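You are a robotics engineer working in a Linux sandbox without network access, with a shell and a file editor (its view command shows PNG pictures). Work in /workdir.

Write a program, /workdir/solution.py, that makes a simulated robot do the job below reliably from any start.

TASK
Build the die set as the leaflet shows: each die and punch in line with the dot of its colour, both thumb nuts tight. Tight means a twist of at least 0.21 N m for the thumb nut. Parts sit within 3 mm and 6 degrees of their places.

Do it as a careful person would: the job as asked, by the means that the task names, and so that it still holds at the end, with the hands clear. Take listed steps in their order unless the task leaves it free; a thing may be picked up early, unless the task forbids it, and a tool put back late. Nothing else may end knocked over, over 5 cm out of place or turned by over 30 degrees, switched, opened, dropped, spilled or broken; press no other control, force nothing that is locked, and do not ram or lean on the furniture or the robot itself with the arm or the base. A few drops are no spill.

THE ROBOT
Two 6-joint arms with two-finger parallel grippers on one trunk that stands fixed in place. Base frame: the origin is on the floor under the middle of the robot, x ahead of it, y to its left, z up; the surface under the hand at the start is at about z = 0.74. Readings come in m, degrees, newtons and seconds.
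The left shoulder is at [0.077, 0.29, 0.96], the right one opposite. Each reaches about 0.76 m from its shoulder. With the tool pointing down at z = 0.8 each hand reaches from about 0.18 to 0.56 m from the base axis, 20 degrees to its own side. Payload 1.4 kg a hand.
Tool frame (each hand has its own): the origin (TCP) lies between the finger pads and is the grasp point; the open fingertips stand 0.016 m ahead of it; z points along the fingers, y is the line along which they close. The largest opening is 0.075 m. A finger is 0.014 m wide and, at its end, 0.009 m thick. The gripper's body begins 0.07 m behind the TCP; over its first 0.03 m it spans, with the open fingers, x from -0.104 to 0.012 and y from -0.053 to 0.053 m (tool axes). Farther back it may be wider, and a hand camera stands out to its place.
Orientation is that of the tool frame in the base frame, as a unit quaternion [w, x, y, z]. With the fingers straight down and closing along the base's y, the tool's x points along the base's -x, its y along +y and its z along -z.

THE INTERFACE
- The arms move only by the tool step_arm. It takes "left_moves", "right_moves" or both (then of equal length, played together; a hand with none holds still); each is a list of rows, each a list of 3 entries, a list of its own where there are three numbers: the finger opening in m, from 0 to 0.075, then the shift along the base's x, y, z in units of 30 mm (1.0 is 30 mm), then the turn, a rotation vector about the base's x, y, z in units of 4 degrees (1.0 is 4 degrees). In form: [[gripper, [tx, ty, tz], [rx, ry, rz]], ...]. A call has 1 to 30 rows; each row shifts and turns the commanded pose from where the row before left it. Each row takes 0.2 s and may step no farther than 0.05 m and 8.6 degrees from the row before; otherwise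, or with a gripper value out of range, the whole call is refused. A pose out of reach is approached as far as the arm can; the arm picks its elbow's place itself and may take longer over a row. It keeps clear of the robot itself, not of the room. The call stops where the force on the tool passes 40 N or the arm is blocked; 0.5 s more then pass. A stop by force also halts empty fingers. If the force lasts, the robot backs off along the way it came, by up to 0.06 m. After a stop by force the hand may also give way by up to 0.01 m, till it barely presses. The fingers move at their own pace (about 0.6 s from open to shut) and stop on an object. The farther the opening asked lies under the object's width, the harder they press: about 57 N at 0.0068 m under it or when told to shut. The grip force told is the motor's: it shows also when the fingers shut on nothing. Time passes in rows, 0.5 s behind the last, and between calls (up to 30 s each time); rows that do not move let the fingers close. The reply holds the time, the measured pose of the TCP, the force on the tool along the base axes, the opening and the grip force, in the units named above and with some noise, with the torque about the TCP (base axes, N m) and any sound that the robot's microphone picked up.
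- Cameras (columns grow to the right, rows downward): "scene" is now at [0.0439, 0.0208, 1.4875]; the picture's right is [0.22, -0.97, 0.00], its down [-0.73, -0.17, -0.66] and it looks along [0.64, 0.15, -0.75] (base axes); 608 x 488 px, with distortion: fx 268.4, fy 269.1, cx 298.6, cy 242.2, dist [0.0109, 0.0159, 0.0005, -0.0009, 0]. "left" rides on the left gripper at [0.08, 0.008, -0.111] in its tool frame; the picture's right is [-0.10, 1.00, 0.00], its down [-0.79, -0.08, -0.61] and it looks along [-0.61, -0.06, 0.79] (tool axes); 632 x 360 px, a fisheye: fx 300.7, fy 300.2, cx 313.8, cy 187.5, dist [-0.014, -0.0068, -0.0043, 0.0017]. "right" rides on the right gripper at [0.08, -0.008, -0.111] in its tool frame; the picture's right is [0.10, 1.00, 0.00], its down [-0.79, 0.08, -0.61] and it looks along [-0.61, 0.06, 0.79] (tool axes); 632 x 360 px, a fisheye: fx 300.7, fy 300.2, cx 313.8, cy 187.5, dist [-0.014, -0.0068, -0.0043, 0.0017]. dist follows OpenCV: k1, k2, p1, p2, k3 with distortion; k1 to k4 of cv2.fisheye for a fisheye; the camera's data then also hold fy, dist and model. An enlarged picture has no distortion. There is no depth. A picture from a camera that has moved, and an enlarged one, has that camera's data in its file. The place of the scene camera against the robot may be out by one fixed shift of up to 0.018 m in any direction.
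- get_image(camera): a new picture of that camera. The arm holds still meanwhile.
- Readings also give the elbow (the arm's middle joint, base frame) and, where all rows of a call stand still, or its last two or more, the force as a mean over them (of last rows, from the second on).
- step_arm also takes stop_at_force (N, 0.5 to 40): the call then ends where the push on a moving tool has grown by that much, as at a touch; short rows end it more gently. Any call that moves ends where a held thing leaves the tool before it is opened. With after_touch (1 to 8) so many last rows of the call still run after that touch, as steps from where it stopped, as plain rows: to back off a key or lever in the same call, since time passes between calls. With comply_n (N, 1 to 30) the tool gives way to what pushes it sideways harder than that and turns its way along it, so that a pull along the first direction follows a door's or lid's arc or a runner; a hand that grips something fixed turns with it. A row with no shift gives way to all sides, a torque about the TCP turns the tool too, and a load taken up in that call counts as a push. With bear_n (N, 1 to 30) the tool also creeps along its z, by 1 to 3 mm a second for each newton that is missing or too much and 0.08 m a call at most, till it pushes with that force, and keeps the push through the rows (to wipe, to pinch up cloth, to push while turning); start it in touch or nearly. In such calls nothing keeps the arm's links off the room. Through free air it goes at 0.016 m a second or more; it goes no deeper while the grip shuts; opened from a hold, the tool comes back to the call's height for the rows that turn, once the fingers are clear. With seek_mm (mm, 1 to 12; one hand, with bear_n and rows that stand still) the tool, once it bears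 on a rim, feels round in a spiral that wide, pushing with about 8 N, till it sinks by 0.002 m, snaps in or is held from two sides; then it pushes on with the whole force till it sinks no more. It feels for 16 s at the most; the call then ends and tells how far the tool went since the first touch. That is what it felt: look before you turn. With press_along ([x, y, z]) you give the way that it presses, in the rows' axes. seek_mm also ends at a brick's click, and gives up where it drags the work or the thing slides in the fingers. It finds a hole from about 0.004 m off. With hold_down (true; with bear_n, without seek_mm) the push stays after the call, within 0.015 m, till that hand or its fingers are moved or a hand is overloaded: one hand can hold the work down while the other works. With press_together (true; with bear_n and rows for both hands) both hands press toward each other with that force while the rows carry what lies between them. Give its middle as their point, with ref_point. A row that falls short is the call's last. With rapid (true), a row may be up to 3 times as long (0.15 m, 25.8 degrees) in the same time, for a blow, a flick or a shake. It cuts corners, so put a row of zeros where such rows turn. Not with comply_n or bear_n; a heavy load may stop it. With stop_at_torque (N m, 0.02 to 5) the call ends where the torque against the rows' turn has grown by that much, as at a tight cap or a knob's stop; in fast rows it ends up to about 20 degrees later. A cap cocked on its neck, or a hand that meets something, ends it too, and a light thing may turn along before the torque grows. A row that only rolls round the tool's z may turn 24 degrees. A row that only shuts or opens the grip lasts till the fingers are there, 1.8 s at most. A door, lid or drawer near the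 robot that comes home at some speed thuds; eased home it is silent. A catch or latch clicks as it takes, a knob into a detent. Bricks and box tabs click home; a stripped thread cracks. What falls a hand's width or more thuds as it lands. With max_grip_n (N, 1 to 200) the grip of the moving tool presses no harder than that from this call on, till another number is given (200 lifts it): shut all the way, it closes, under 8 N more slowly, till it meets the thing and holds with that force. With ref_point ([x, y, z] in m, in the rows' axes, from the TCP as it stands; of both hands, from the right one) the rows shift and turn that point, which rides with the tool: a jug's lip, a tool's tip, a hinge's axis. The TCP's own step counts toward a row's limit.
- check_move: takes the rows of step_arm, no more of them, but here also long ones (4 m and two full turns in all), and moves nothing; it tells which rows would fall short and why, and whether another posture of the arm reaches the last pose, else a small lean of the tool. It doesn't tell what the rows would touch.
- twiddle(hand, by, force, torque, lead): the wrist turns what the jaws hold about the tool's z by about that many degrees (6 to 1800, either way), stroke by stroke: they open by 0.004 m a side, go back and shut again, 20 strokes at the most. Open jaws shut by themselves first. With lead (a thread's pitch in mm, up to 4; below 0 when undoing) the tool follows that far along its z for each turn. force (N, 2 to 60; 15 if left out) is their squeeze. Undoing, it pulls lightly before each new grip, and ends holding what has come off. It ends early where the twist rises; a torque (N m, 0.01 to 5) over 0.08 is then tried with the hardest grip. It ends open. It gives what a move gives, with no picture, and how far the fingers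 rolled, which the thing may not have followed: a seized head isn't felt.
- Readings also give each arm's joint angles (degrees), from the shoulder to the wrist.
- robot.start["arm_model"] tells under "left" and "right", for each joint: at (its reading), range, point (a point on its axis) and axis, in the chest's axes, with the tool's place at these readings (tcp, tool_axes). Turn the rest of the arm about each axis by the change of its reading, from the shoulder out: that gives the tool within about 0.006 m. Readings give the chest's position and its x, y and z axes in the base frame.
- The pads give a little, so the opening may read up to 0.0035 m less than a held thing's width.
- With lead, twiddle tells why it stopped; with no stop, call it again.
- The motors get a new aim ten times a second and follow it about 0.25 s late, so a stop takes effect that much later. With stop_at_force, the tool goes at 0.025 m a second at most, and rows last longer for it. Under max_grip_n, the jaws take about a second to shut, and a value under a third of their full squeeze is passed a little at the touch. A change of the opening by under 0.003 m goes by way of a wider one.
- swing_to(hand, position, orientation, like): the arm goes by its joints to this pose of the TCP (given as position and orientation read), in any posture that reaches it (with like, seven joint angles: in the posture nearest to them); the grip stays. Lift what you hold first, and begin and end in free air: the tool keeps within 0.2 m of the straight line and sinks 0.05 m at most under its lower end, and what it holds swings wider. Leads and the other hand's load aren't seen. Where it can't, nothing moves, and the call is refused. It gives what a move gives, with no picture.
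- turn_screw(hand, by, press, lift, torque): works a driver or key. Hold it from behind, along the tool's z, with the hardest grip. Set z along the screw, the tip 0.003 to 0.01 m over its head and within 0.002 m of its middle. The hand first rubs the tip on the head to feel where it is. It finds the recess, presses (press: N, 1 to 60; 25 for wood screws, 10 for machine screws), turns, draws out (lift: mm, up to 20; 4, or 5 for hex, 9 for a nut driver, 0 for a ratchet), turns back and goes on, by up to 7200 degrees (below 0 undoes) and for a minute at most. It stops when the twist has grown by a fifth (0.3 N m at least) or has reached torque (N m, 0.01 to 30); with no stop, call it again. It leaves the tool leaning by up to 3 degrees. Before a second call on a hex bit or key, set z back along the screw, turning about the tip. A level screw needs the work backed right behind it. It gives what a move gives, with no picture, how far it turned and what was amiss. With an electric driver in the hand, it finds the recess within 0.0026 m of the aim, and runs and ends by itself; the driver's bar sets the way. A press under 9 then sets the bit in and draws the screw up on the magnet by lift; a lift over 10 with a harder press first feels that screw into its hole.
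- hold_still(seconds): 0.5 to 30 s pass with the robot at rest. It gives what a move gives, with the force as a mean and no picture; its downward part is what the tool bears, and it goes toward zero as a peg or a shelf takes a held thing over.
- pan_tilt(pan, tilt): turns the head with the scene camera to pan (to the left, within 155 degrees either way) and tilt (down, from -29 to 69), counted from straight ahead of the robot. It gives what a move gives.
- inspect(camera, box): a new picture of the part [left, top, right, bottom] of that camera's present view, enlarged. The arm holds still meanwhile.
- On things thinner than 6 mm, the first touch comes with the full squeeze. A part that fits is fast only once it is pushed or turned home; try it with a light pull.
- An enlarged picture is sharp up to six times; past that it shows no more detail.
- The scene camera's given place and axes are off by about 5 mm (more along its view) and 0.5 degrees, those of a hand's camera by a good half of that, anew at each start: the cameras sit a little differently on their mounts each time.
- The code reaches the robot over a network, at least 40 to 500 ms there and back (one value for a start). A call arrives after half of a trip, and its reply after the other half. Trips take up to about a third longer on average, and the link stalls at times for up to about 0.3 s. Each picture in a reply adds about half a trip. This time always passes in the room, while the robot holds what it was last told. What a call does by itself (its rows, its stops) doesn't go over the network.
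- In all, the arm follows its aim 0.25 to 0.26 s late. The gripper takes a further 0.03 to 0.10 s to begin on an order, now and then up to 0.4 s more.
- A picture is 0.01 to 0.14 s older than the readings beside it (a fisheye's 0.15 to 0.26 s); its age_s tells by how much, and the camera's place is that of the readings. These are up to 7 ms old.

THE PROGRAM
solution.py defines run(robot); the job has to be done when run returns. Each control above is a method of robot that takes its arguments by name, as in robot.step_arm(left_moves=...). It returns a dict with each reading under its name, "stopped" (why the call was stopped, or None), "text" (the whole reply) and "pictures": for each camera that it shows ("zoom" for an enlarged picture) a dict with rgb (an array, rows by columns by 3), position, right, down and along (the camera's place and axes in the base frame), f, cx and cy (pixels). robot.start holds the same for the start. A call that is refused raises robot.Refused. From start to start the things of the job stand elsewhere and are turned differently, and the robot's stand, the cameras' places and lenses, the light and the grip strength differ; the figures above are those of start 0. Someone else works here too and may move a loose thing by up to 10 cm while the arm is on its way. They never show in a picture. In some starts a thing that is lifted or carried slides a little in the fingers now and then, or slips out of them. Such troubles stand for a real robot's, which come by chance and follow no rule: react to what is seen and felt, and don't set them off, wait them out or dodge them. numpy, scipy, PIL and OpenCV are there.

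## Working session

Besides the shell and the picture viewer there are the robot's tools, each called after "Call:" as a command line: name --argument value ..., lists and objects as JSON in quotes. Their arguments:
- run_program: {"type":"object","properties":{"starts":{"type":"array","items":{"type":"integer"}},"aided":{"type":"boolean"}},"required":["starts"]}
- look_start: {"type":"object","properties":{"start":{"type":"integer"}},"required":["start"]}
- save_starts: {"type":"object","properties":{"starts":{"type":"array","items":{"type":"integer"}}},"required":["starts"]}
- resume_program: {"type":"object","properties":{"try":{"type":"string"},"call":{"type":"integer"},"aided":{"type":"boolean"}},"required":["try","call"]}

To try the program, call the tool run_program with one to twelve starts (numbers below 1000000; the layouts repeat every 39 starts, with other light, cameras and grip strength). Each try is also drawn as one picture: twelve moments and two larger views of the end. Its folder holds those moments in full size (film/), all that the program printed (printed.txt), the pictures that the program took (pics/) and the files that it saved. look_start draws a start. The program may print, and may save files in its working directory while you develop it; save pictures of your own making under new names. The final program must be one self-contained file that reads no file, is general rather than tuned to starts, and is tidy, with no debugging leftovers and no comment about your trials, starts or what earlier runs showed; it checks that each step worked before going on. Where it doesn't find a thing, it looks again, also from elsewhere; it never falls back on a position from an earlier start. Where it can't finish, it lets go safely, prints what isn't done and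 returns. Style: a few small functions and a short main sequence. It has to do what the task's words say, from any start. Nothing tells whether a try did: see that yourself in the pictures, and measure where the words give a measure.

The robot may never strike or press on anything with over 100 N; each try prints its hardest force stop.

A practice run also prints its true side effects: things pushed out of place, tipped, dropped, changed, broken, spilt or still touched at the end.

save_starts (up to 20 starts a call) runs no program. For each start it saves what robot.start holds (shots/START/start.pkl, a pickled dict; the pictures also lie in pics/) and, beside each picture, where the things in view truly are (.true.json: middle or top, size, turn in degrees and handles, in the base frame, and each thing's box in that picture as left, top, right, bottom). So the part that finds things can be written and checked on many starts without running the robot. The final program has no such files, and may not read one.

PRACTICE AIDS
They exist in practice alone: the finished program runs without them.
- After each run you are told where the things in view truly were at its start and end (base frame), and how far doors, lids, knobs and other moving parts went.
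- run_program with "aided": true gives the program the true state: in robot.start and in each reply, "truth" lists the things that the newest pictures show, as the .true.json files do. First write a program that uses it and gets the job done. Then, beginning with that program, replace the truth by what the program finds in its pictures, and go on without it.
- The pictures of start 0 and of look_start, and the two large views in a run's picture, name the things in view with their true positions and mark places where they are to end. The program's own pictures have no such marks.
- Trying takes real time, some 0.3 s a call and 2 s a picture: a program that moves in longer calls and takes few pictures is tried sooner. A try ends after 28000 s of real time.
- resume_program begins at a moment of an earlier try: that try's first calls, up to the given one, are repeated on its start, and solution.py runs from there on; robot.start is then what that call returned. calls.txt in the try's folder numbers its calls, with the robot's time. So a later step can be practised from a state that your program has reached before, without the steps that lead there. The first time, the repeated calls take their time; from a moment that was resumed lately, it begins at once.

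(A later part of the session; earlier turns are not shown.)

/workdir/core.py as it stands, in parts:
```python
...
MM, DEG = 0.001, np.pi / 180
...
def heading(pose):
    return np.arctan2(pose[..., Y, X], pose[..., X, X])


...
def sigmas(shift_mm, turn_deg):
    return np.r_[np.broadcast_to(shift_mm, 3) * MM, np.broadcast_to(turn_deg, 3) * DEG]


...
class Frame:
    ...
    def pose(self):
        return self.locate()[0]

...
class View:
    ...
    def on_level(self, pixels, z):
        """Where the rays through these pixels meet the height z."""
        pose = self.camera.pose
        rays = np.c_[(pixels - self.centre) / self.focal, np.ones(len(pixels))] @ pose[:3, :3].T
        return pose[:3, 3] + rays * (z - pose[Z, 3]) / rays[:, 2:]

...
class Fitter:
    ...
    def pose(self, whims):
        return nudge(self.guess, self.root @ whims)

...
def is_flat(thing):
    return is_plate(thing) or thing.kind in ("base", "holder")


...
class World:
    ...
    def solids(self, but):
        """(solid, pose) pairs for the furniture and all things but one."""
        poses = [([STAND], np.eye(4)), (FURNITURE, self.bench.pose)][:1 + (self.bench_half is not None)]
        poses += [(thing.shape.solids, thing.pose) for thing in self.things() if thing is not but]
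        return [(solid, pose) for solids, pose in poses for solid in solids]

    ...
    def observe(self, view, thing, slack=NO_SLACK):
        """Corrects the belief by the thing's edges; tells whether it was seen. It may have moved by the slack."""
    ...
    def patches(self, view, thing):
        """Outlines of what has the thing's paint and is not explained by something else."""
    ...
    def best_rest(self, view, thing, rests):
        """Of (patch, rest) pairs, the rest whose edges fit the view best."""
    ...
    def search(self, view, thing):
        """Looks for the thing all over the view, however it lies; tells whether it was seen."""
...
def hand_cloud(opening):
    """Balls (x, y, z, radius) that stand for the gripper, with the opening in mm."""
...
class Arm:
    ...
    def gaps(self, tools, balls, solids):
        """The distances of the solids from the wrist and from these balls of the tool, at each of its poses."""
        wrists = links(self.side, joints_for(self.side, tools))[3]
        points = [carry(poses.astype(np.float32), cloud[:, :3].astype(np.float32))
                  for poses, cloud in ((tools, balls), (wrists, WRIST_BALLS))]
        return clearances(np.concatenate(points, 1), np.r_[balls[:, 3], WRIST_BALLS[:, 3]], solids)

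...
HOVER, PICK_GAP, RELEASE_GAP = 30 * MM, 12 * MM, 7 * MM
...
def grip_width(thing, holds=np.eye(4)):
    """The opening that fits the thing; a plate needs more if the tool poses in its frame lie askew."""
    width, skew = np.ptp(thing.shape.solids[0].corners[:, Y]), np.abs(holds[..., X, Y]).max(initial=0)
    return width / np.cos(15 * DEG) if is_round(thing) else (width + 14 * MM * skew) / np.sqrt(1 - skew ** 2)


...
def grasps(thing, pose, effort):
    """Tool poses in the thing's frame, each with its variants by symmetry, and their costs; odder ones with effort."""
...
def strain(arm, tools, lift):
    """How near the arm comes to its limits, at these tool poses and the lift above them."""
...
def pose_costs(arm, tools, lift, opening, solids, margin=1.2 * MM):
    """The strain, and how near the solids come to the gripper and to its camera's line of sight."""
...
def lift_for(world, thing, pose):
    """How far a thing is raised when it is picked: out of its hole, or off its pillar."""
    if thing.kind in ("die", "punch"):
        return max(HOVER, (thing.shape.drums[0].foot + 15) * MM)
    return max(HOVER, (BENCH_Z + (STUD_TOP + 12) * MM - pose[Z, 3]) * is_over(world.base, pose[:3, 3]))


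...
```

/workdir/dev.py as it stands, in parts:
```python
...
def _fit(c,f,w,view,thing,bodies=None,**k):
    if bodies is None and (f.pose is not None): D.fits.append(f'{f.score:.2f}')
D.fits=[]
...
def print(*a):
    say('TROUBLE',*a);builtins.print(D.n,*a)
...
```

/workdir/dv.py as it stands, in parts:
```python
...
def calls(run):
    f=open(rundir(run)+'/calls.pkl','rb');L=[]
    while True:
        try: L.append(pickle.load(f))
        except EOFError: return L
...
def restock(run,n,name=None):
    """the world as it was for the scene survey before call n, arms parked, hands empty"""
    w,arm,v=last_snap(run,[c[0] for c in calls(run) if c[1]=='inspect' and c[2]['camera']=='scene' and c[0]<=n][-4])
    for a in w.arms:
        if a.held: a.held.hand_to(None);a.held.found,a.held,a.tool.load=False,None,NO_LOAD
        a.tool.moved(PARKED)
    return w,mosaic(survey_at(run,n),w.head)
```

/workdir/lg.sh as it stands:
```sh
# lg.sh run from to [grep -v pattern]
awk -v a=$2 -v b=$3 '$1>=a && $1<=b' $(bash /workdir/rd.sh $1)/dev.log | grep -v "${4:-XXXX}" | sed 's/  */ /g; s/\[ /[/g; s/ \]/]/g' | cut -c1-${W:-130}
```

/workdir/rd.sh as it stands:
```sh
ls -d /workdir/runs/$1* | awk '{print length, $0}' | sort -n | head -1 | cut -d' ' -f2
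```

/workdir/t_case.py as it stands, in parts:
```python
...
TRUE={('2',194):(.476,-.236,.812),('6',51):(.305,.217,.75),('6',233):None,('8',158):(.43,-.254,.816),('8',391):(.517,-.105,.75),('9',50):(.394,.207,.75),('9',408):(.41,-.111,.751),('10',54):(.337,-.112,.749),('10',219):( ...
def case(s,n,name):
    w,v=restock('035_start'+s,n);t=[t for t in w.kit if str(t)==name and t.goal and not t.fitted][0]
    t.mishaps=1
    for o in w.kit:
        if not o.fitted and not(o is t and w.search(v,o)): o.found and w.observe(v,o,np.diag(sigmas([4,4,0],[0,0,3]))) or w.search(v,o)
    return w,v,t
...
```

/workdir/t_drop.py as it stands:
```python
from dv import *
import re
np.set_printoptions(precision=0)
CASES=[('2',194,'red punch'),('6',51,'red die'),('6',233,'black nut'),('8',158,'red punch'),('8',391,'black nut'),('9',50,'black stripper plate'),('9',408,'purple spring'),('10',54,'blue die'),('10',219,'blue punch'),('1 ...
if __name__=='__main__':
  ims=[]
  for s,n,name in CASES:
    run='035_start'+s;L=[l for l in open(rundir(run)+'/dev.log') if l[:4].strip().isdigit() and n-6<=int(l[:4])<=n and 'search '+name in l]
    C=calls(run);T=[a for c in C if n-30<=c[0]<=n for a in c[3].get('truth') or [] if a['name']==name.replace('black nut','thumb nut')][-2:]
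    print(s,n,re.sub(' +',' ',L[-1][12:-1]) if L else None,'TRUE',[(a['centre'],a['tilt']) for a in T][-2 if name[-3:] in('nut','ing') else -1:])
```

```bash
cd /workdir && cat src/60_arm*
```

```text
# ---------------------------------------------------------------- moving an arm

PARKED = np.array([-85, -10, 110, 80, 90, 0]) * DEG
JOINT_LAG = np.array([0.25, 0.2, 0.2, 0.33, 0.38, 0.35]) * DEG
LAG_BY_LOAD = np.array([0, 0.056, 0.045, 0.1, 0.1, 0.1]) * DEG
JOINT_GIVE = 1 / np.array([80, 80, 80, 40, 10, 10])
BENDS = np.array([0.1, 0.15, 0.25, 0.5, 0.5, 0.8]) * DEG
FULL_OPENING, RUNG = 75 * MM, 8 * MM
WRIST_BALLS = np.array([[0, 0, 0, 45], [-35, 0, 35, 38], [-76, -12, 74, 36], [-76, 12, 74, 36]]) * MM


@cache
def hand_cloud(opening):
    """Balls (x, y, z, radius) that stand for the gripper, with the opening in mm."""
    steps = [box((back, front), side * (opening / 2 + np.array([0, thickness])), zs)
             for back, front, thickness, *zs in FINGER_STEPS for side in (-1, 1)]
    solids, balls = steps + [PALM, SLIDE], []
    for solid, (spacing, radius) in zip(solids, 4 * [(4.5 * MM, 0)] + 8 * [(6.5 * MM, 0.5 * MM)]):
        points = solid.skin(spacing)
        depths = [(points @ other.planes[:, :3].T + other.planes[:, 3]).max(1) for other in solids]
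        balls += [[*point, radius] for point in points[(np.array(depths) < 0.01 * MM).sum(0) == 1]]
    camera = [[88, y, -121, 17] for y in (-7, 7)] + [[x, 0, -123, 11] for x in range(0, 80, 13)]
    return np.vstack([balls, np.array(camera + [[-44, 0, z, 40] for z in (-115, -140, -170)]) * MM])


def clearances(points, radii, solids, reach=25 * MM):
    """For each set of balls and each solid near any of them, the distance between them, up to the reach."""
    rows, grown = [np.full(len(points), reach)], reach + radii
    low, high = (points - grown[:, None]).min(1), (points + grown[:, None]).max(1)
    for solid, pose in solids:
        corners = carry(pose, solid.corners)
        least, most = corners.min(0), corners.max(0)
        sets = np.flatnonzero(((low < most) & (high > least)).all(1))
        if len(sets):
            near = np.ones((len(sets), len(radii)), bool)
            for axis in (X, Y, Z):
                near &= np.abs(points[sets, :, axis] - (least + most)[axis] / 2) < (most - least)[axis] / 2 + grown
            which, ball = np.nonzero(near)
            planes = solid.planes @ inv(pose)
            distances = (planes[:, :3] @ points[sets[which], ball].T + planes[:, 3:]).max(0) - radii[ball]
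            rows.append(np.full(len(points), reach))
            np.minimum.at(rows[-1], sets[which], distances)
    return np.array(rows).T


class Arm:
    def __init__(self, robot, world, name):
        self.robot, self.world, self.name, self.side = robot, world, name, SIDES[name]
        self.aim, self.moves = self.read_pose(robot.start), 4
        self.tool = Tool(world.belief, self.side, self.read_joints(robot.start))
        self.lens = robot.start["pictures"][name]
        self.camera = Frame(world.belief, self.tool, inv(self.aim) @ camera_pose(self.lens), sigmas(3, 0.35))
        self.opening = self.width = FULL_OPENING
        self.held = None

    def read_pose(self, reply):
        w, x, y, z = reply[f"{self.name}_orientation"]
        return make_pose(reply[f"{self.name}_position"], Rotation.from_quat([x, y, z, w]))

    def read_joints(self, reply):
        """The joint readings, made finer by the reading of the tool's pose."""
        q = np.delete(reply[f"{self.name}_joint angles"], 2) * DEG
        frames, weights = links(self.side, q), 0.03 * DEG / sigmas(0.05, 0.07)
        twists = joint_twists(self.side, frames) * weights[:, None]
        rest = gap(self.read_pose(reply), frames[-1]) * weights
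        return q + np.linalg.solve(twists.T @ twists + np.eye(6), twists.T @ rest)

    def read(self, reply):
        self.tool.moved(self.read_joints(reply))
        self.width = reply[f"{self.name}_width"]

    def resume(self, reply):
        """Goes on from where a call that ends by itself has left the hand."""
        self.read(reply)
        self.aim, self.moves = self.read_pose(reply), 0

    def blinds(self):
        opening = round(self.width / MM)
        return [PALM, *finger(-1, opening), *finger(1, opening)]

    def rows_to(self, poses):
        """Rows that lead the aim through the poses, in steps that the robot takes without rounding."""
        rows, grain = [], sigmas(0.1, 0.01)
        for pose in poses:
            step = gap(pose, self.aim)
            for left in range(int(max(norm(step[:3]) / (49 * MM), norm(step[3:]) / (8.4 * DEG))) + 1, 0, -1):
                step = (gap(pose, self.aim) / left / grain).round() * grain
                rows.append([float(self.opening), (step[:3] / 0.03).tolist(), (step[3:] / (4 * DEG)).tolist()])
                self.aim = nudge(self.aim, step)
        return rows

    def send(self, poses, **stops):
        """Leads the aim through the poses; tells whether it stopped at a twist that it was told to stop at."""
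        rows = self.rows_to(poses)
        for first in range(0, len(rows), 30):
            reply = self.robot.step_arm(**{f"{self.name}_moves": rows[first:first + 30]}, **stops)
            if reply["stopped"]:
                self.resume(reply)
                if stops and ("torque" in reply["stopped"] or "twist" in reply["stopped"]):
                    return True
                raise Trouble(f"the {self.name} arm {reply['stopped']}")
            self.read(reply)
        return False

    def lag(self, q):
        """How far friction lets each joint trail its aim."""
        return JOINT_LAG + LAG_BY_LOAD * np.abs(self.tool.torques(q))

    def droop(self, q):
        """How far the load draws each joint off its aim."""
        return JOINT_GIVE * load_torques(self.side, links(self.side, q), *self.tool.load)

    def follow(self, path, stride, free=True, again=True, **stops):
        """Leads the joints along the path, allowing for lag and droop; free moves show where the aim truly is."""
        start, runs = self.tool.q, path - path[np.maximum(np.arange(len(path)) - 3, 0)]
        leads = self.lag(path[-1]) * np.sign(runs) * (np.abs(runs) > 0.05 * DEG)
        aims = path + leads - [self.droop(q) for q in path]
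        aims[0], lead = joints_for(self.side, self.aim), leads[-1]
        aims = np.clip(aims, *(JOINT_RANGE + [0.3 * DEG, -0.3 * DEG]).T)
        poses = links(self.side, spaced(self.side, aims, stride))[-1]
        stopped = self.send([*poses[1:], poses[-1]], **stops)
        if free:
            wanted, reached = links(self.side, np.array([path[-1], self.tool.q]))[-1]
            excess = norm(gap(wanted, reached)[:3]) - (14 + 2 * self.tool.load[0] if self.moves > 1 else 25) * MM
            if excess > 0:
                self.send([reached])
                if again and excess < 15 * MM:
                    return self.follow(np.array([self.tool.q, path[-1]]), 10 * MM, again=False)
                raise Trouble(f"the {self.name} arm is held up")
            strain, lag = aims[-1] + self.droop(path[-1]) - self.tool.q, self.lag(self.tool.q)
            slid = (np.abs(self.tool.q - start) > 0.4 * DEG) & (lead != 0)
            surplus = strain - np.where(slid, lead, np.clip(strain, -lag, lag))
            self.aim = links(self.side, aims[-1] - surplus / min(self.moves + 1, 5))[-1]
            self.moves += slid.sum() > 2
        return stopped

    def sweep(self, poses, stride, free=True, **stops):
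        """Moves the tool along a curve, given by poses that lie close together."""
        ways = np.sign(np.gradient(self.tool.rough_joints(poses), axis=0))
        return self.follow(np.array(list(map(self.tool.exact_joints, poses, ways))), stride, free, **stops)

    def joints_to(self, pose):
        rough = self.tool.exact_joints(pose, self.tool.way)
        return self.tool.exact_joints(pose, np.clip(self.tool.way + (rough - self.tool.q) / (0.25 * DEG), -1, 1))

    def slide(self, pose, stride=15 * MM, free=True):
        """Moves the tool along a straight line to the pose."""
        here, end = self.tool.pose, self.joints_to(pose)
        twist = gap(pose, here)
        shares = np.linspace(0, 1, int(norm(twist[:3]) / (8 * MM)) + 2)
        path = self.tool.rough_joints(np.array([nudge(here, twist * share) for share in shares]))
        path += np.outer(1 - shares, self.tool.q - path[0]) + np.outer(shares, end - path[-1])
        self.follow(path, stride, free)

    def miss(self, pose, point):
        """How far a point of the tool is from where the pose would have it."""
        return (carry(pose, point[None]) - carry(self.tool.pose, point[None]))[0]

    def settle(self, pose, across, up=1.5 * MM, point=np.zeros(3), tries=5):
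        """Brings the tool to the pose, within the given distances across and up."""
        for _ in range(tries):
            miss = self.miss(pose, point)
            if norm(miss[:2]) < across and abs(miss[Z]) < up and norm(gap(pose, self.tool.pose)[3:]) < 1.2 * DEG:
                return True
            self.slide(pose)
        return False

    def rise(self, height, stride=15 * MM):
        self.slide(up(height, self.tool.pose), stride)

    def stir(self, radius):
        """Leads the aim twice round a small level circle."""
        angles = np.arange(12) * 60 * DEG
        self.send([*shift(radius * np.cos(angles), radius * np.sin(angles)) @ self.aim, self.aim])

    def grip(self, opening):
        self.opening = opening
        self.send([self.aim])

    def gaps(self, tools, balls, solids):
        """The distances of the solids from the wrist and from these balls of the tool, at each of its poses."""
        wrists = links(self.side, joints_for(self.side, tools))[3]
        points = [carry(poses.astype(np.float32), cloud[:, :3].astype(np.float32))
                  for poses, cloud in ((tools, balls), (wrists, WRIST_BALLS))]
        return clearances(np.concatenate(points, 1), np.r_[balls[:, 3], WRIST_BALLS[:, 3]], solids)

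    def room(self, path, solids):
        """The least distance of the arm and its load from the solids, at each of these joint readings."""
        tools = links(self.side, path + self.world.belief.mean[self.tool.offset])[-1]
        balls = hand_cloud(round((self.width if self.held else self.opening) / MM))
        if self.held:
            load = carry(self.held.seen_from(self.tool)[0], self.held.shape.skin)
            balls = np.vstack([balls, np.c_[load, np.zeros(len(load))]])
        return self.gaps(self.tool.locate(path[-1], np.zeros(6))[0] @ inv(tools[-1]) @ tools, balls, solids).min(1)

    def ladder(self, q, solids):
        """A way up from these joint readings: straight if that is clear, else bending back to where there is room."""
        frames, (ups, backs) = links(self.side, q), np.mgrid[:21, :21] * RUNG
        poses = shift(-backs * frames[0][X, X], -backs * frames[0][Y, X], ups) @ frames[-1]
        least, most = np.minimum(JOINT_RANGE[:, 0] + 6 * DEG, q), np.maximum(JOINT_RANGE[:, 1] - 3 * DEG, q)
        cells = np.clip(joints_for(self.side, poses, least[2]), least, most)
        room = self.room(cells[:, 0], solids)
        if (room > min(room[0] - 1 * MM, 15 * MM)).all():
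            return cells[:, 0]
        room = self.room(cells.reshape(-1, 6), solids).reshape(ups.shape)
        tolls = 1 + (12 * MM / np.maximum(room - min(room[0, 0], 0) + 1 * MM, 0.05 * MM)) ** 2
        ways = {(0, 0): (0, [(0, 0)])}
        for i, j in list(np.ndindex(ups.shape))[1:]:
            cost, way = min(ways[cell] for cell in ((i - 1, j), (i, j - 1), (i - 1, j - 1)) if cell in ways)
            ways[i, j] = cost + tolls[i, j], way + [(i, j)]
        return np.array([cells[cell] for cell in min(ways[len(ups) - 1, j] for j in range(len(ups)))[1]])

    def squeeze(self, path, solids):
        """The room that is wanted along the path, which is less near its ends, and the room that there is."""
        places, room = links(self.side, path)[-1][:, :3, 3], self.room(path, solids)
        from_ends = norm(places[:, None, :2] - places[[0, -1], :2], axis=2)
        return np.minimum((room[[0, -1]] - 3 * MM + 0.4 * from_ends).min(1), 22 * MM), room

    def eased(self, path, solids):
        """The path, bent at random where it is narrowest while that helps, and the room along it."""
        (wanted, room), rng = self.squeeze(path, solids), np.random.default_rng(0)
        rows, wanted = np.arange(len(path)), np.minimum(wanted + 2 * MM, 8 * MM)
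        for _ in range(500):
            lacks = shortfall(wanted, room)
            if lacks.max() < 0.3:
                break
            middle = rng.choice(rows, p=lacks / lacks.sum())
            knots = np.clip(middle + rng.integers(2, 9, 3) * [-1, 0, 1], 0, rows[-1])
            bump = np.interp(rows, knots, [0, np.diff(knots).min(), 0], 0, 0)
            bent, moved, its_room = path + np.outer(bump, rng.normal(size=6) * BENDS), bump > 0, room.copy()
            if moved.any() and (np.abs(bent - JOINT_RANGE.mean(1)) < np.ptp(JOINT_RANGE, axis=1) / 2)[moved].all():
                its_room[moved] = self.room(bent[moved], solids)
                if shortfall(wanted, its_room).sum() + kinks(bent) < lacks.sum() + kinks(path):
                    path, room = bent, its_room
        return path, room

    def thread(self, path, solids):
        """Follows the path, slowly where it is narrow."""
        path, room = self.eased(path, solids)
        if room.min() < min(room[0] - 1 * MM, room[-1] - 1 * MM, 1.5 * MM):
            raise Trouble(f"there is no clear way for the {self.name} arm")
        to_go = np.linspace(4 * MM * len(path), 0, len(path))
        strides = np.minimum(4 * MM + 1.6 * minimum_filter1d(room, 3), 8 * MM + to_go)
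        self.follow(path, np.clip(strides, 7 * MM, (32 if self.held else 42) * MM))

    def travel(self, goal):
        """Goes by the joints to these readings on the lowest way that is clear."""
        solids, best = self.world.solids(self.held), (np.inf, None)
        ascent, descent = (drawn_in(self.ladder(q, solids)) for q in (self.tool.q, goal))
        for out, back in sorted(product(range(0, len(ascent), 5), range(0, len(descent), 5)), key=sum):
            if best[0] > 0.02 * (out + back):
                path = spaced(self.side, np.vstack([ascent[:out + 1], descent[back::-1]]), 10 * MM)
                cost = shortfall(*self.squeeze(path, solids)).max() + 0.02 * (out + back)
                best = min(best, (cost, path), key=lambda way: way[0])
        self.thread(best[1], solids)

    def way_out(self, q, solids):
        """The rungs up from these joint readings to where there is room."""
        rungs = self.ladder(q, solids)
        return rungs[:1 + np.argmax(np.minimum(self.room(rungs, solids), 15 * MM))]

    def retreat(self):
        solids = self.world.solids(self.held)
        rungs = self.way_out(self.tool.q, solids)
        if len(rungs) > 1:
            self.thread(rungs, solids)

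    def is_parked(self):
        return np.abs(self.tool.q - PARKED).max() < 3 * DEG

    def park(self):
        if not self.is_parked():
            self.travel(PARKED)

    def view(self, points, least=190):
        """An enlarged picture round these points of the base frame, out of the middle of the camera's view."""
        rays = carry(inv(self.camera.pose), points)
        aside = norm(rays[:, :2], axis=1, keepdims=True) + 1e-9
        pixels = [self.lens["cx"], self.lens["cy"]] + self.lens["f"] * np.arctan2(aside, rays[:, 2:]) * rays[:, :2] / aside
        size = np.array(self.lens["rgb"].shape[1::-1]) - 1
        low, high = (size - size.min()) / 2, (size + size.min()) / 2
        pixels = np.clip(pixels, low, high)
        half = np.clip(np.ptp(pixels, axis=0).max() + 30, least, size.min()) / 2
        middle = np.clip((pixels.min(0) + pixels.max(0)) / 2, low + half, high - half)
        area = np.r_[middle - half, middle + half].round().astype(int).tolist()
        return as_view(self.robot.inspect(camera=self.name, box=area)["pictures"]["zoom"], self.camera)

    def see_fingers(self):
        """Learns from the open fingers' outline how the camera sits on the hand."""
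        view = self.view(carry(self.tool.pose, box((0, 1), (-45, 45), (-10, 20)).corners))
        guess, jacobian = self.tool.seen_from(self.camera)
        fit = Fitter(view, FINGER_OUTLINES, None, guess, self.tool.doubt(self.camera), []).run()
        if fit.score > SURE_FIT:
            self.world.belief.learn(jacobian, fit.information, fit.pull)
        return fit.score > SURE_FIT


def shortfall(wanted, room):
    """How badly the room falls short of what is wanted."""
    lack = np.maximum(wanted - room, 0)
    return lack / np.maximum(room - np.minimum(wanted, 0) + 3 * MM, 1 * MM)


def kinks(path):
    return 0.004 * np.sum((np.diff(path, 2, axis=0) / BENDS) ** 2)


def drawn_in(path):
    """The joint path, carried on till the arm is folded as when it is parked."""
    return np.vstack([path[:-1], np.linspace(path[-1], np.r_[path[-1, 0], PARKED[1:4], path[-1, 4:]], 11)])


def spaced(side, path, stride):
    """The joint path in even rows, none of which takes the tool farther than the stride or turns it much."""
    shares = np.linspace(0, len(path) - 1, 8 * len(path) + 17)
    fine = np.array([np.interp(shares, np.arange(len(path)), column) for column in path.T]).T
    poses = links(side, fine)[-1]
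    shifts = norm(np.diff(poses[:, :3, 3], axis=0), axis=1)
    turns = norm(np.diff(poses[:, :3, :3], axis=0), axis=(1, 2)) / np.sqrt(2)
    strides = np.interp(shares[1:], np.arange(len(path)), np.broadcast_to(stride, len(path)))
    turns = np.maximum(turns, 0.85 * np.abs(np.diff(fine, axis=0)).max(1))
    rows = np.r_[0, np.cumsum(np.maximum(shifts / strides, turns / np.minimum(7.5 * DEG, strides / 0.11)) + 1e-9)]
    marks = np.linspace(0, rows[-1], int(rows[-1]) + 2)
    return np.array([np.interp(marks, rows, column) for column in fine.T]).T
```

```bash
cd /workdir && cat runs/035_start15/printed.txt | cut -c1-150 | head -50; W=170 bash lg.sh 035_start15 140 400 'see \(silver\|black\|orange\)\|settle\|slide\|travel\|search\|follow' | grep -i 'PICK\|PUT\|MOVE\|trouble\|plan' | head -40
```

```text
40 DROP black stripper plate [365. 255. 897.]
41 test drop
50 the black stripper plate cannot be reached
58 the black stripper plate cannot be reached
82 the black stripper plate cannot be reached
88 the black stripper plate cannot be reached
96 the black stripper plate cannot be reached
103 the black stripper plate cannot be reached
127 the black stripper plate cannot be reached
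135 the black stripper plate cannot be reached
135 FAILED black stripper plate the black stripper plate is not in its place
155 DROP purple spring [346. -62. 833.]
156 test drop
167 there is no clear way for the left arm
392 FAILED purple spring the purple spring is not in its place
407 DROP yellow punch [ 416. -126.  832.]
408 test drop
417 OK yellow punch
429 DROP purple spring [384.  85. 939.]
430 test drop
457 the purple spring is nowhere to be seen
482 the purple spring is nowhere to be seen
524 the purple spring is nowhere to be seen
549 the purple spring is nowhere to be seen
574 the purple spring is nowhere to be seen
599 the purple spring is nowhere to be seen
641 the purple spring is nowhere to be seen
666 the purple spring is nowhere to be seen
666 FAILED purple spring the purple spring is not in its place
cpu 300
 152 309.7 PUT purple spring None [305.1 -5.1 740.]
 156 320.3 TROUBLE test drop
 165 329.2 plan cost 29.8 7.3s
 165 329.2 PICK purple spring left tilt -48 roll -0 [-9.3 0. 22.9]
 167 346.4 TROUBLE there is no clear way for the left arm
 179 377.4 plan cost 22.8 8.6s
 179 377.4 PICK purple spring left tilt 69 roll -0 [-10.5 0. 12.4]
 193 412.3 PUT purple spring None [335.2 26.2 750.3]
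 205 427.5 plan cost 8.8 6.1s
 205 427.5 PICK purple spring left tilt 69 roll 0 [-10.8 0. 18.7]
 214 445.4 PUT purple spring None [273.2 655. 742.1]
 230 475.0 plan cost 3.7 0.8s
 230 475.0 PICK purple spring left tilt 20 roll 0 [-2.2 -2.6 35.6]
 242 491.3 PUT purple spring silver base [63. 0. 32.]
 267 526.6 plan cost 4.6 1.2s
 267 526.6 PICK purple spring left tilt 20 roll 0 [-2.2 -2.6 35.6]
 282 546.1 PUT purple spring silver base [63. 0. 32.]
 301 569.8 plan cost 4.6 1.8s
 301 569.8 PICK purple spring left tilt 20 roll 0 [-2.2 -2.6 35.6]
 310 584.0 PUT purple spring silver base [63. 0. 32.]
 329 607.6 plan cost 4.6 1.6s
 329 607.6 PICK purple spring left tilt 20 roll 0 [-2.2 -2.6 35.6]
 339 622.5 PUT purple spring silver base [63. 0. 32.]
 360 648.5 plan cost 4.6 1.5s
 360 648.5 PICK purple spring left tilt 20 roll 0 [-2.2 -2.6 35.6]
 371 664.4 PUT purple spring silver base [63. 0. 32.]
 395 698.3 PICK yellow punch right tilt 0 roll 0 [-0.5 -0.1 69.5]
```

```bash
cd /workdir && cat src/20_shapes* | sed -n 1,165p
```

```text
# ---------------------------------------------------------------- shapes (given in mm)

class Solid:
    """A convex body: its corners, its bounding planes and points on its skin."""

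    def __init__(self, corners_mm):
        self.corners = np.array(corners_mm, float) * MM
        self.hull = ConvexHull(self.corners)
        planes = np.unique(self.hull.equations.round(6), axis=0)
        self.planes = np.resize(planes, (max(16, len(planes)), 4))

    def skin(self, spacing):
        points = []
        for a, b, c in self.corners[self.hull.simplices]:
            steps = int(max(norm(a - b), norm(b - c), norm(c - a)) / spacing) + 1
            u, v = np.array([(i, j) for i in range(steps + 1) for j in range(steps + 1 - i)]).T / steps
            points.append(a + np.outer(u, b - a) + np.outer(v, c - a))
        points = np.vstack([self.corners] + points)
        return points[np.unique((points / spacing).round(), axis=0, return_index=True)[1]]


def box(xs, ys, zs):
    return Solid(list(product(xs, ys, zs)))


def ring(radius, z, x=0, y=0, count=28):
    """Points round a level circle and their tangents."""
    angles = (np.arange(count) + 0.5) * 2 * np.pi / count
    cos, sin = np.cos(angles), np.sin(angles)
    return np.c_[x + radius * cos, y + radius * sin, z + 0 * cos] * MM, np.c_[-sin, cos, 0 * cos]


def line(start, end):
    """Points along a straight edge and their tangents."""
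    start, end = np.array(start, float), np.array(end, float)
    count = int(np.clip(norm(end - start) / 3, 6, 30))
    along = (np.arange(count)[:, None] + 0.5) / count
    return (start + along * (end - start)) * MM, np.tile((end - start) / norm(end - start), (count, 1))


def rim(half_x, half_y, z, corner=7):
    """The four sides of a level rectangle with rounded corners."""
    x, y = half_x - corner, half_y - corner
    return ([line((-x, s * half_y, z), (x, s * half_y, z)) for s in (-1, 1)]
            + [line((s * half_x, -y, z), (s * half_x, y, z)) for s in (-1, 1)])


Drum = namedtuple("Drum", "radius foot top x", defaults=[0])
Bore = namedtuple("Bore", "radius x")


class Shape:
    """The solids and edges of a thing, about the middle of its foot. The first solid bears its paint.

    A profile lists (radius, z) of a turned part, from the top outward and down; its inner corners are edges.
    """

    def __init__(self, solids=(), drums=(), edges=(), painted=None, profiles=(), bores=()):
        self.drums, self.edges = drums, list(edges)
        self.profiles = [(np.array(profile, float), 0) for profile in profiles]
        self.solids = list(solids) + [
            Solid(np.vstack([ring(d.radius, z, d.x, count=12)[0] for z in (d.foot, d.top)]) / MM) for d in drums]
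        self.corners = np.vstack([solid.corners for solid in self.solids])
        self.height, self.bevel = self.corners[:, Z].max(), (1.0 if bores else 0.5 if profiles else 0) * MM
        top = self.height / MM
        self.profiles += [(np.array([(r, 0), (r, top - 1), (r + 1, top), (r + 2, top)]), x) for r, x in bores]
        if painted is None:
            size = np.ptp(self.solids[0].corners, axis=0)
            painted = self.solids[0].skin(size.min() / 4)
            painted = painted[painted[:, Z] > size[Z] - MM] if size[Y] > 50 * MM else painted
        self.painted = np.random.default_rng(0).permutation(painted)[:120]

    @cached_property
    def skin(self):
        return np.vstack([solid.skin(5 * MM) for solid in self.solids])

    def outline(self, eye):
        """Points, tangents and edge numbers of the edges, with the drums' flanks as seen from the eye."""
        edges = list(self.edges)
        for profile, x in self.profiles:
            for before, corner, after in zip(profile, profile[1:], profile[2:]):
                points, tangents = ring(*corner, x, count=14 if x else 28)
                sight = np.c_[(np.cross(tangents, [0, 0, 1]) * (eye - points)).sum(1), eye[Z] - points[:, Z]]
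                shown = np.any([sight @ [-dz, dr] > 0 for dr, dz in (corner - before, after - corner)], axis=0)
                edges.append((points[shown], tangents[shown]))
        for d in self.drums:
            x, y = eye[X] / MM - d.x, eye[Y] / MM
            for side in (-1, 1) if np.hypot(x, y) > 1.5 * d.radius else ():
                angle = np.arctan2(y, x) + side * np.arccos(d.radius / np.hypot(x, y))
                flank = d.x + d.radius * np.cos(angle), d.radius * np.sin(angle)
                edges.append(line((*flank, d.foot + 0.7), (*flank, d.top - 0.7)))
        numbers = np.concatenate([np.full(len(points), i) for i, (points, _) in enumerate(edges)])
        return np.vstack([e[0] for e in edges]), np.vstack([e[1] for e in edges]), numbers


STATIONS, PILLARS, DOT_ROW = (-37.5, -12.5, 12.5, 37.5), (-63, 63), -31
HOLDER_SEATS = list(product((-60, -20, 20, 60), (-22, 22)))
BASE_TOP, STUD_TOP, HOLDER_TOP, RAIL_TOP = 24, 128, 58, 12


def plate(thickness, stations=()):
    return Shape([box((-80, 80), (-21, 21), (0, thickness))], edges=rim(79.6, 20.6, thickness) + rim(80, 21, 0.3),
                 bores=[Bore(6.4, x) for x in PILLARS] + [Bore(4.3, x) for x in stations])


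def sleeve(height, radius):
    return Shape(drums=[Drum(radius, 0, height)], edges=[ring(7, height), ring(7, 0)],
                 profiles=[[(0, height), (10.6, height), (11, height - 0.4), (11, 0.3), (10.7, 0)]])


def leaflet_border(margin):
    """Points that lie the margin outside the leaflet's foot and its lower sides."""
    y = 211 + margin
    return np.vstack([line((-2 - margin, -y, 3), (-2 - margin, y, 3))[0]]
                     + [line((4, side, 13), (58, side, 101))[0] for side in (-y, y)])


SHAPES = {
    "base": Shape([box((-85, 85), (-40, 40), (0, BASE_TOP))],
                  [Drum(r, foot, top, x) for x in PILLARS for r, foot, top in ((6, BASE_TOP, 107), (4, 109, STUD_TOP))],
                  rim(84.5, 39.5, BASE_TOP) + [ring(3, STUD_TOP, x, count=12) for x in PILLARS]
                  + [ring(r, BASE_TOP, x, y, 16) for x in STATIONS for r, y in ((8.4, 0), (6, DOT_ROW))]),
    "holder": Shape([box((-82, 82), (-40, 40), (0, HOLDER_TOP))],
                    edges=rim(81.6, 39.6, HOLDER_TOP) + rim(82, 40, 2)),
    "rack": Shape([box((x - 6, x + 6), (-105, 105), (0, RAIL_TOP)) for x in (-50, 50)],
                  edges=[line((x, -100, z), (x, 100, z)) for x in (-56, -44, 44, 56) for z in (0, RAIL_TOP)]),
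    "leaflet": Shape([Solid([(x, y, z) for x, z in ((0, 0), (-2, 3), (154, 259), (200, 0)) for y in (-211, 211)])],
                     edges=[line((-2, -205, 3), (-2, 205, 3))]
                     + [line((-2, y, 3), (76, y, 131)) for y in (-211, 211)], painted=leaflet_border(9)),
    "die": Shape(drums=[Drum(9.5, 12, 24), Drum(7, 0, 12)], edges=[ring(5, 24, count=20)],
                 profiles=[[(0, 24), (9, 24), (9.5, 23.5), (9.5, 12.2), (7, 12)], [(7, 12), (7, 1), (6.1, 0), (0, 0)]]),
    "punch": Shape(drums=[Drum(7.5, 51, 61), Drum(4, 6, 51), Drum(1.7, 0, 3.5)],
                   profiles=[[(0, 61), (6.45, 61), (7.5, 60), (7.5, 51.1), (4, 51)], [(4, 51), (4, 6), (1.7, 3)],
                             [(1.7, 3), (1.7, 0), (0, 0)]]),
    "spacer": sleeve(16, 11),
    "spring": sleeve(32, 10.7),
    "nut": Shape(drums=[Drum(15, 6, 16), Drum(9.4, 0, 6)], edges=[ring(4.9, 16, count=16)],
                 profiles=[[(0, 16), (14, 16), (15, 15), (15, 6.5), (14, 6)], [(9.4, 6), (9.4, 0.5), (8.9, 0)]]),
    "stripper plate": plate(8, STATIONS),
    "punch plate": plate(10, STATIONS),
    "top plate": plate(12),
}


@cache
def finger(side, opening):
    """How one finger looks in the tool frame, as two solids, for an opening in mm."""
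    def section(z, back, front, thickness):
        return [(x, side * (opening / 2 + y), z) for x in (back, front) for y in (0, thickness)]

    return [Solid(section(16.5, -7, 6.5, 6) + section(-12, -31, 10, 10)),
            Solid(section(-12, -31, 10, 10) + section(-32, -54, 11, 18) + section(-64, -104, 12, 27))]


FINGER_STEPS = [  # the room that a finger takes up, as blocks: x from and to, thickness, z from and to
    (-7, 7, 9, 4, 16.5), (-32, 7.5, 10, -13, 4.5), (-51, 9.5, 18, -33, -13), (-79, 9.5, 24, -42, -33),
    (-96, 10, 26.5, -64, -42)]
PALM = Solid([(x, side * y, z) for x, y in ((10.5, 24), (4, 36), (-13, 49.5), (-77, 49.5), (-97, 28))
              for side in (-1, 1) for z in (-100, -68 if x > -90 else -74)])
SLIDE = box((-76, -12), (-49.5, 49.5), (-70, -63))
FINGER_OUTLINES = Shape([PALM], edges=[
    line(*[(x, side * (37.5 + y), z) for x, y, z in ends]) for side in (-1, 1) for ends in (
        [(4, 0, 16.6), (-5, 0, 16.6)], [(-8, 0, 14.5), (-26, 0, -6.5)], [(6.8, 2.4, 12.5), (10, 4.6, -13)])])
```

```bash
cd /workdir && cat > t_sc.py <<'E'
from t_case import *
for s,n,name in CASES:
    w,v=restock('035_start'+s,n);t=[t for t in w.kit if str(t)==name and t.goal and not t.fitted][0]
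    for o in w.kit:
        if o is t: break
        if not o.fitted: o.found and w.observe(v,o,np.diag(sigmas([4,4,0],[0,0,3]))) or w.search(v,o)
    t.found=False;P=w.patches(v,t);rests=w.flat_rests if is_flat(t) else w.round_rests
    print(s,n,name,'true',TRUE[s,n],'lost',[str(o) for o in w.kit if not o.found and o is not t])
    for p in P:
        c=v.on_level(p.mean(0)[None],.75)[0];out=[]
        for upr in (True,False):
            f,r=w.best_rest(v,t,[(p,r) for r in rests(v,t,p,upr)]);out.append(f'{f.score:.2f}')
        print('   patch',(c*1000).round(),cv2.contourArea(p),out)
E
python t_sc.py
```

```text
2 194 red punch true (0.476, -0.236, 0.812) lost []
   patch [ 488. -248.  750.] 358.0 ['0.24', '0.57']
   patch [412. 189. 750.] 115.0 ['0.00', '0.14']
   patch [377. 540. 750.] 27.0 ['0.00', '0.00']
6 51 red die true (0.305, 0.217, 0.75) lost []
   patch [311. 224. 750.] 372.5 ['0.38', '0.62']
   patch [325. 309. 750.] 155.5 ['0.00', '0.02']
   patch [265. 610. 750.] 54.5 ['0.00', '0.00']
6 233 black nut true None lost []
   patch [283. 285. 750.] 834.0 ['0.01', '0.51']
   patch [295. 320. 750.] 294.5 ['0.00', '0.23']
   patch [304. 344. 750.] 278.0 ['0.00', '0.18']
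   patch [313. 372. 750.] 419.0 ['0.00', '0.18']
   patch [332. 405. 750.] 161.0 ['0.00', '0.00']
   patch [ 413. -110.  750.] 22954.5 ['0.00', '0.00']
   patch [ 382. -363.  750.] 14195.0 ['0.00', '0.00']
   patch [637. -49. 750.] 2538.0 ['0.00', '0.00']
   patch [333. 749. 750.] 12496.0 ['0.00', '0.00']
8 158 red punch true (0.43, -0.254, 0.816) lost []
   patch [322. 219. 750.] 157.0 ['0.00', '0.11']
   patch [ 481. -297.  750.] 483.5 ['0.31', '0.61']
   patch [362. 607. 750.] 39.0 ['0.00', '0.00']
8 391 black nut true (0.517, -0.105, 0.75) lost []
   patch [ 196. -286.  750.] 104.0 ['0.00', '0.00']
   patch [277. 206. 750.] 924.5 ['0.00', '0.41']
   patch [297. 237. 750.] 267.0 ['0.00', '0.20']
   patch [ 419. -278.  750.] 367.0 ['0.00', '0.01']
   patch [ 417. -235.  750.] 361.5 ['0.00', '0.02']
   patch [ 415. -193.  750.] 358.5 ['0.00', '0.03']
   patch [326. 279. 750.] 338.0 ['0.00', '0.34']
   patch [352. 310. 750.] 220.5 ['0.00', '0.06']
   patch [ 470. -280.  750.] 889.5 ['0.01', '0.16']
   patch [ 467. -192.  750.] 811.5 ['0.00', '0.16']
   patch [ 464. -149.  750.] 803.0 ['0.05', '0.15']
   patch [ 529. -107.  750.] 1443.0 ['0.26', '0.30']
   patch [ 370. -415.  750.] 14375.0 ['0.00', '0.00']
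   patch [359. 710. 750.] 9898.0 ['0.00', '0.00']
9 50 black stripper plate true (0.394, 0.207, 0.75) lost []
   patch [ 451. -243.  750.] 304.0 ['0.00', '0.00']
   patch [ 451. -286.  750.] 1555.5 ['0.00', '0.00']
   patch [382. 109. 750.] 190.0 ['0.00', '0.00']
   patch [ 452. -200.  750.] 306.5 ['0.00', '0.00']
   patch [ 454. -157.  750.] 1348.0 ['0.00', '0.00']
   patch [ 502. -286.  750.] 1296.0 ['0.00', '0.00']
   patch [ 504. -221.  750.] 2673.0 ['0.70', '0.67']
   patch [ 504. -159.  750.] 974.5 ['0.00', '0.00']
   patch [382. 212. 750.] 8246.0 ['0.67', '0.72']
   patch [ 429. -461.  750.] 11970.0 ['0.00', '0.00']
   patch [350. 663. 750.] 4419.5 ['0.00', '0.00']
9 408 purple spring true (0.41, -0.111, 0.751) lost []
   patch [389.  10. 750.] 20.0 ['0.00', '0.00']
   patch [393.  -2. 750.] 26.0 ['0.00', '0.00']
   patch [ 406. -110.  750.] 1121.5 ['0.37', '0.58']
10 54 blue die true (0.337, -0.112, 0.749) lost []
   patch [ 336. -114.  750.] 442.5 ['0.17', '0.61']
   patch [334. 141. 750.] 49.5 ['0.00', '0.00']
   patch [246. 721. 750.] 2.0 ['0.00', '0.00']
   patch [251. 721. 750.] 4.0 ['0.00', '0.00']
   patch [257. 721. 750.] 11.0 ['0.00', '0.00']
   patch [263. 721. 750.] 4.0 ['0.00', '0.00']
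   patch [272. 721. 750.] 26.0 ['0.00', '0.00']
   patch [287. 721. 750.] 31.0 ['0.00', '0.00']
   patch [349. 721. 750.] 209.0 ['0.00', '0.00']
   patch [419. 722. 750.] 31.0 ['0.00', '0.00']
   patch [432. 722. 750.] 2.0 ['0.00', '0.00']
   patch [436. 722. 750.] 6.0 ['0.00', '0.00']
   patch [448. 722. 750.] 18.0 ['0.00', '0.00']
   patch [461. 722. 750.] 11.0 ['0.00', '0.00']
   patch [471. 722. 750.] 9.0 ['0.00', '0.00']
   patch [477. 723. 750.] 2.0 ['0.00', '0.00']
   patch [483. 723. 750.] 9.0 ['0.00', '0.00']
   patch [491. 723. 750.] 6.0 ['0.00', '0.00']
   patch [500. 723. 750.] 4.0 ['0.00', '0.00']
   patch [506. 723. 750.] 2.0 ['0.00', '0.00']
   patch [511. 723. 750.] 2.0 ['0.00', '0.00']
   patch [516. 723. 750.] 2.0 ['0.00', '0.00']
   patch [521. 723. 750.] 2.0 ['0.00', '0.00']
   patch [528. 723. 750.] 2.0 ['0.00', '0.00']
   patch [531. 723. 750.] 2.0 ['0.00', '0.00']
   patch [543. 723. 750.] 9.0 ['0.00', '0.00']
   patch [557. 723. 750.] 2.0 ['0.00', '0.00']
   patch [562. 723. 750.] 2.0 ['0.00', '0.00']
   patch [566. 724. 750.] 2.0 ['0.00', '0.00']
   patch [583. 724. 750.] 2.0 ['0.00', '0.00']
   patch [587. 724. 750.] 2.0 ['0.00', '0.00']
   patch [594. 724. 750.] 6.0 ['0.00', '0.00']
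   patch [604. 724. 750.] 2.0 ['0.00', '0.00']
   patch [609. 724. 750.] 2.0 ['0.00', '0.00']
   patch [621. 724. 750.] 2.0 ['0.00', '0.00']
   patch [633. 724. 750.] 4.0 ['0.00', '0.00']
   patch [643. 724. 750.] 2.0 ['0.00', '0.00']
10 219 blue punch true (0.337, -0.179, 0.746) lost []
   patch [ 337. -165.  750.] 8.0 ['0.00', '0.00']
   patch [ 351. -157.  750.] 297.5 ['0.16', '0.50']
   patch [335. 140. 750.] 49.5 ['0.00', '0.00']
   patch [249. 720. 750.] 12.0 ['0.00', '0.00']
   patch [259. 720. 750.] 7.0 ['0.00', '0.00']
   patch [267. 720. 750.] 19.0 ['0.00', '0.00']
   patch [274. 721. 750.] 2.0 ['0.00', '0.00']
   patch [277. 721. 750.] 4.0 ['0.00', '0.00']
   patch [281. 721. 750.] 2.0 ['0.00', '0.00']
   patch [296. 721. 750.] 43.5 ['0.00', '0.00']
   patch [312. 721. 750.] 4.0 ['0.00', '0.00']
   patch [341. 721. 750.] 89.0 ['0.00', '0.00']
   patch [372. 721. 750.] 16.0 ['0.00', '0.00']
   patch [393. 721. 750.] 51.0 ['0.00', '0.00']
   patch [414. 722. 750.] 14.0 ['0.00', '0.00']
   patch [422. 722. 750.] 2.0 ['0.00', '0.00']
   patch [429. 722. 750.] 13.0 ['0.00', '0.00']
   patch [444. 722. 750.] 27.0 ['0.00', '0.00']
   patch [463. 722. 750.] 25.0 ['0.00', '0.00']
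   patch [474. 722. 750.] 2.0 ['0.00', '0.00']
   patch [478. 722. 750.] 2.0 ['0.00', '0.00']
   patch [484. 722. 750.] 9.0 ['0.00', '0.00']
   patch [491. 722. 750.] 6.0 ['0.00', '0.00']
   patch [496. 722. 750.] 2.0 ['0.00', '0.00']
   patch [501. 723. 750.] 4.0 ['0.00', '0.00']
   patch [506. 723. 750.] 2.0 ['0.00', '0.00']
   patch [511. 723. 750.] 2.0 ['0.00', '0.00']
   patch [517. 723. 750.] 2.0 ['0.00', '0.00']
   patch [522. 723. 750.] 2.0 ['0.00', '0.00']
   patch [528. 722. 750.] 2.0 ['0.00', '0.00']
   patch [532. 723. 750.] 2.0 ['0.00', '0.00']
   patch [541. 723. 750.] 4.0 ['0.00', '0.00']
   patch [547. 723. 750.] 2.0 ['0.00', '0.00']
   patch [551. 723. 750.] 2.0 ['0.00', '0.00']
   patch [563. 723. 750.] 2.0 ['0.00', '0.00']
   patch [579. 723. 750.] 2.0 ['0.00', '0.00']
   patch [583. 723. 750.] 2.0 ['0.00', '0.00']
   patch [587. 723. 750.] 2.0 ['0.00', '0.00']
   patch [594. 723. 750.] 6.0 ['0.00', '0.00']
   patch [600. 723. 750.] 2.0 ['0.00', '0.00']
   patch [604. 723. 750.] 2.0 ['0.00', '0.00']
   patch [610. 723. 750.] 2.0 ['0.00', '0.00']
   patch [634. 723. 750.] 4.0 ['0.00', '0.00']
15 50 black stripper plate true (0.358, 0.28, 0.744) lost []
   patch [341. 166. 750.] 190.0 ['0.00', '0.00']
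   patch [342. 191. 750.] 222.0 ['0.00', '0.00']
   patch [ 418. -204.  750.] 23578.5 ['0.00', '0.00']
   patch [331. 284. 750.] 7668.0 ['0.71', '0.69']
   patch [ 365. -416.  750.] 14140.5 ['0.00', '0.00']
   patch [286. 708. 750.] 4297.0 ['0.00', '0.00']
   patch [403. 708. 750.] 290.0 ['0.00', '0.00']
   patch [ 625. -137.  750.] 1115.5 ['0.00', '0.00']
15 457 purple spring true (0.417, -0.024, 0.751) lost []
   patch [334.  82. 750.] 32.5 ['0.00', '0.00']
   patch [358.  84. 750.] 27.0 ['0.00', '0.00']
```

```bash
cd /workdir && cat > t_tmp.py <<'E'
from t_case import *
np.set_printoptions(precision=1)
C=calls('035_start15')
for c in C:
    if 430<=c[0]<=460:
        T=[(a['centre'],a.get('tilt')) for a in c[3].get('truth') or [] if a['name']=='purple spring']
        if T: print(c[0],T)
w,v,t=case('15',50,'black stripper plate')
print(t.pose[:3,3]*1000,heading(t.pose)/DEG,w.base.pose[:3,3]*1000,heading(w.base.pose)/DEG)
S=w.solids(t)
for a in w.arms:
  for e in range(3):
    V,own=grasps(t,t.pose,e);lift=lift_for(w,t,t.pose);op=grip_width(t,V)+PICK_GAP;tools=(t.pose@V).reshape(-1,4,4)
    c=strain(a,tools,lift);ok=np.isfinite(c)
    g=a.gaps(tools[ok],hand_cloud(round(op/MM)),S).min(1) if ok.any() else np.zeros(1)
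    g2=a.gaps(tools[ok],hand_cloud(round(op/MM)-6),S).min(1) if ok.any() else np.zeros(1)
    print(a.name,e,lift,ok.sum(),(g>1.2*MM).sum(),g.max()*1000,(g2>1.2*MM).sum(),np.isfinite(pose_costs(a,t.pose@V,lift,op,S)).sum())
E
python t_tmp.py
```

```text
430 [([0.417, -0.024, 0.751], 90), ([0.341, 0.089, 0.78], 0)]
431 [([0.417, -0.024, 0.751], 90), ([0.341, 0.089, 0.78], 0)]
432 [([0.417, -0.024, 0.751], 90), ([0.341, 0.089, 0.78], 0)]
433 [([0.417, -0.024, 0.751], 90), ([0.341, 0.089, 0.78], 0)]
434 [([0.417, -0.024, 0.751], 90), ([0.341, 0.089, 0.78], 0)]
435 [([0.417, -0.024, 0.751], 90), ([0.341, 0.089, 0.78], 0)]
436 [([0.417, -0.024, 0.751], 90), ([0.341, 0.089, 0.78], 0)]
437 [([0.417, -0.024, 0.751], 90), ([0.341, 0.089, 0.78], 0)]
438 [([0.417, -0.024, 0.751], 90), ([0.341, 0.089, 0.78], 0)]
439 [([0.417, -0.024, 0.751], 90), ([0.341, 0.089, 0.78], 0)]
440 [([0.417, -0.024, 0.751], 90), ([0.341, 0.089, 0.78], 0)]
441 [([0.417, -0.024, 0.751], 90), ([0.341, 0.089, 0.78], 0)]
442 [([0.417, -0.024, 0.751], 90), ([0.341, 0.089, 0.78], 0)]
443 [([0.417, -0.024, 0.751], 90), ([0.341, 0.089, 0.78], 0)]
444 [([0.417, -0.024, 0.751], 90), ([0.341, 0.089, 0.78], 0)]
445 [([0.417, -0.024, 0.751], 90), ([0.341, 0.089, 0.78], 0)]
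446 [([0.417, -0.024, 0.751], 90), ([0.341, 0.089, 0.78], 0)]
447 [([0.417, -0.024, 0.751], 90), ([0.341, 0.089, 0.78], 0)]
448 [([0.417, -0.024, 0.751], 90), ([0.341, 0.089, 0.78], 0)]
449 [([0.417, -0.024, 0.751], 90), ([0.341, 0.089, 0.78], 0)]
450 [([0.417, -0.024, 0.751], 90), ([0.341, 0.089, 0.78], 0)]
451 [([0.417, -0.024, 0.751], 90), ([0.341, 0.089, 0.78], 0)]
452 [([0.417, -0.024, 0.751], 90), ([0.341, 0.089, 0.78], 0)]
453 [([0.417, -0.024, 0.751], 90), ([0.341, 0.089, 0.78], 0)]
454 [([0.417, -0.024, 0.751], 90), ([0.341, 0.089, 0.78], 0)]
455 [([0.417, -0.024, 0.751], 90), ([0.341, 0.089, 0.78], 0)]
456 [([0.417, -0.024, 0.751], 90), ([0.341, 0.089, 0.78], 0)]
457 [([0.417, -0.024, 0.751], 90), ([0.341, 0.089, 0.78], 0)]
458 [([0.417, -0.024, 0.751], 90), ([0.341, 0.089, 0.78], 0)]
459 [([0.417, -0.024, 0.751], 90), ([0.341, 0.089, 0.78], 0)]
460 [([0.417, -0.024, 0.751], 90), ([0.341, 0.089, 0.78], 0)]
[349.5 278.6 740. ] 156.3309246663854 [335.3 149.4 740. ] -91.96628871764098
left 0 0.03 105 0 0.32741785049439365 0 0
left 1 0.03 2902 0 0.49663543701172763 0 0
left 2 0.03 3791 0 0.504324436187753 0 0
right 0 0.03 0 0 0.0 0 0
right 1 0.03 0 0 0.0 0 0
right 2 0.03 43 0 -7.7230987738507455 0 0
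```

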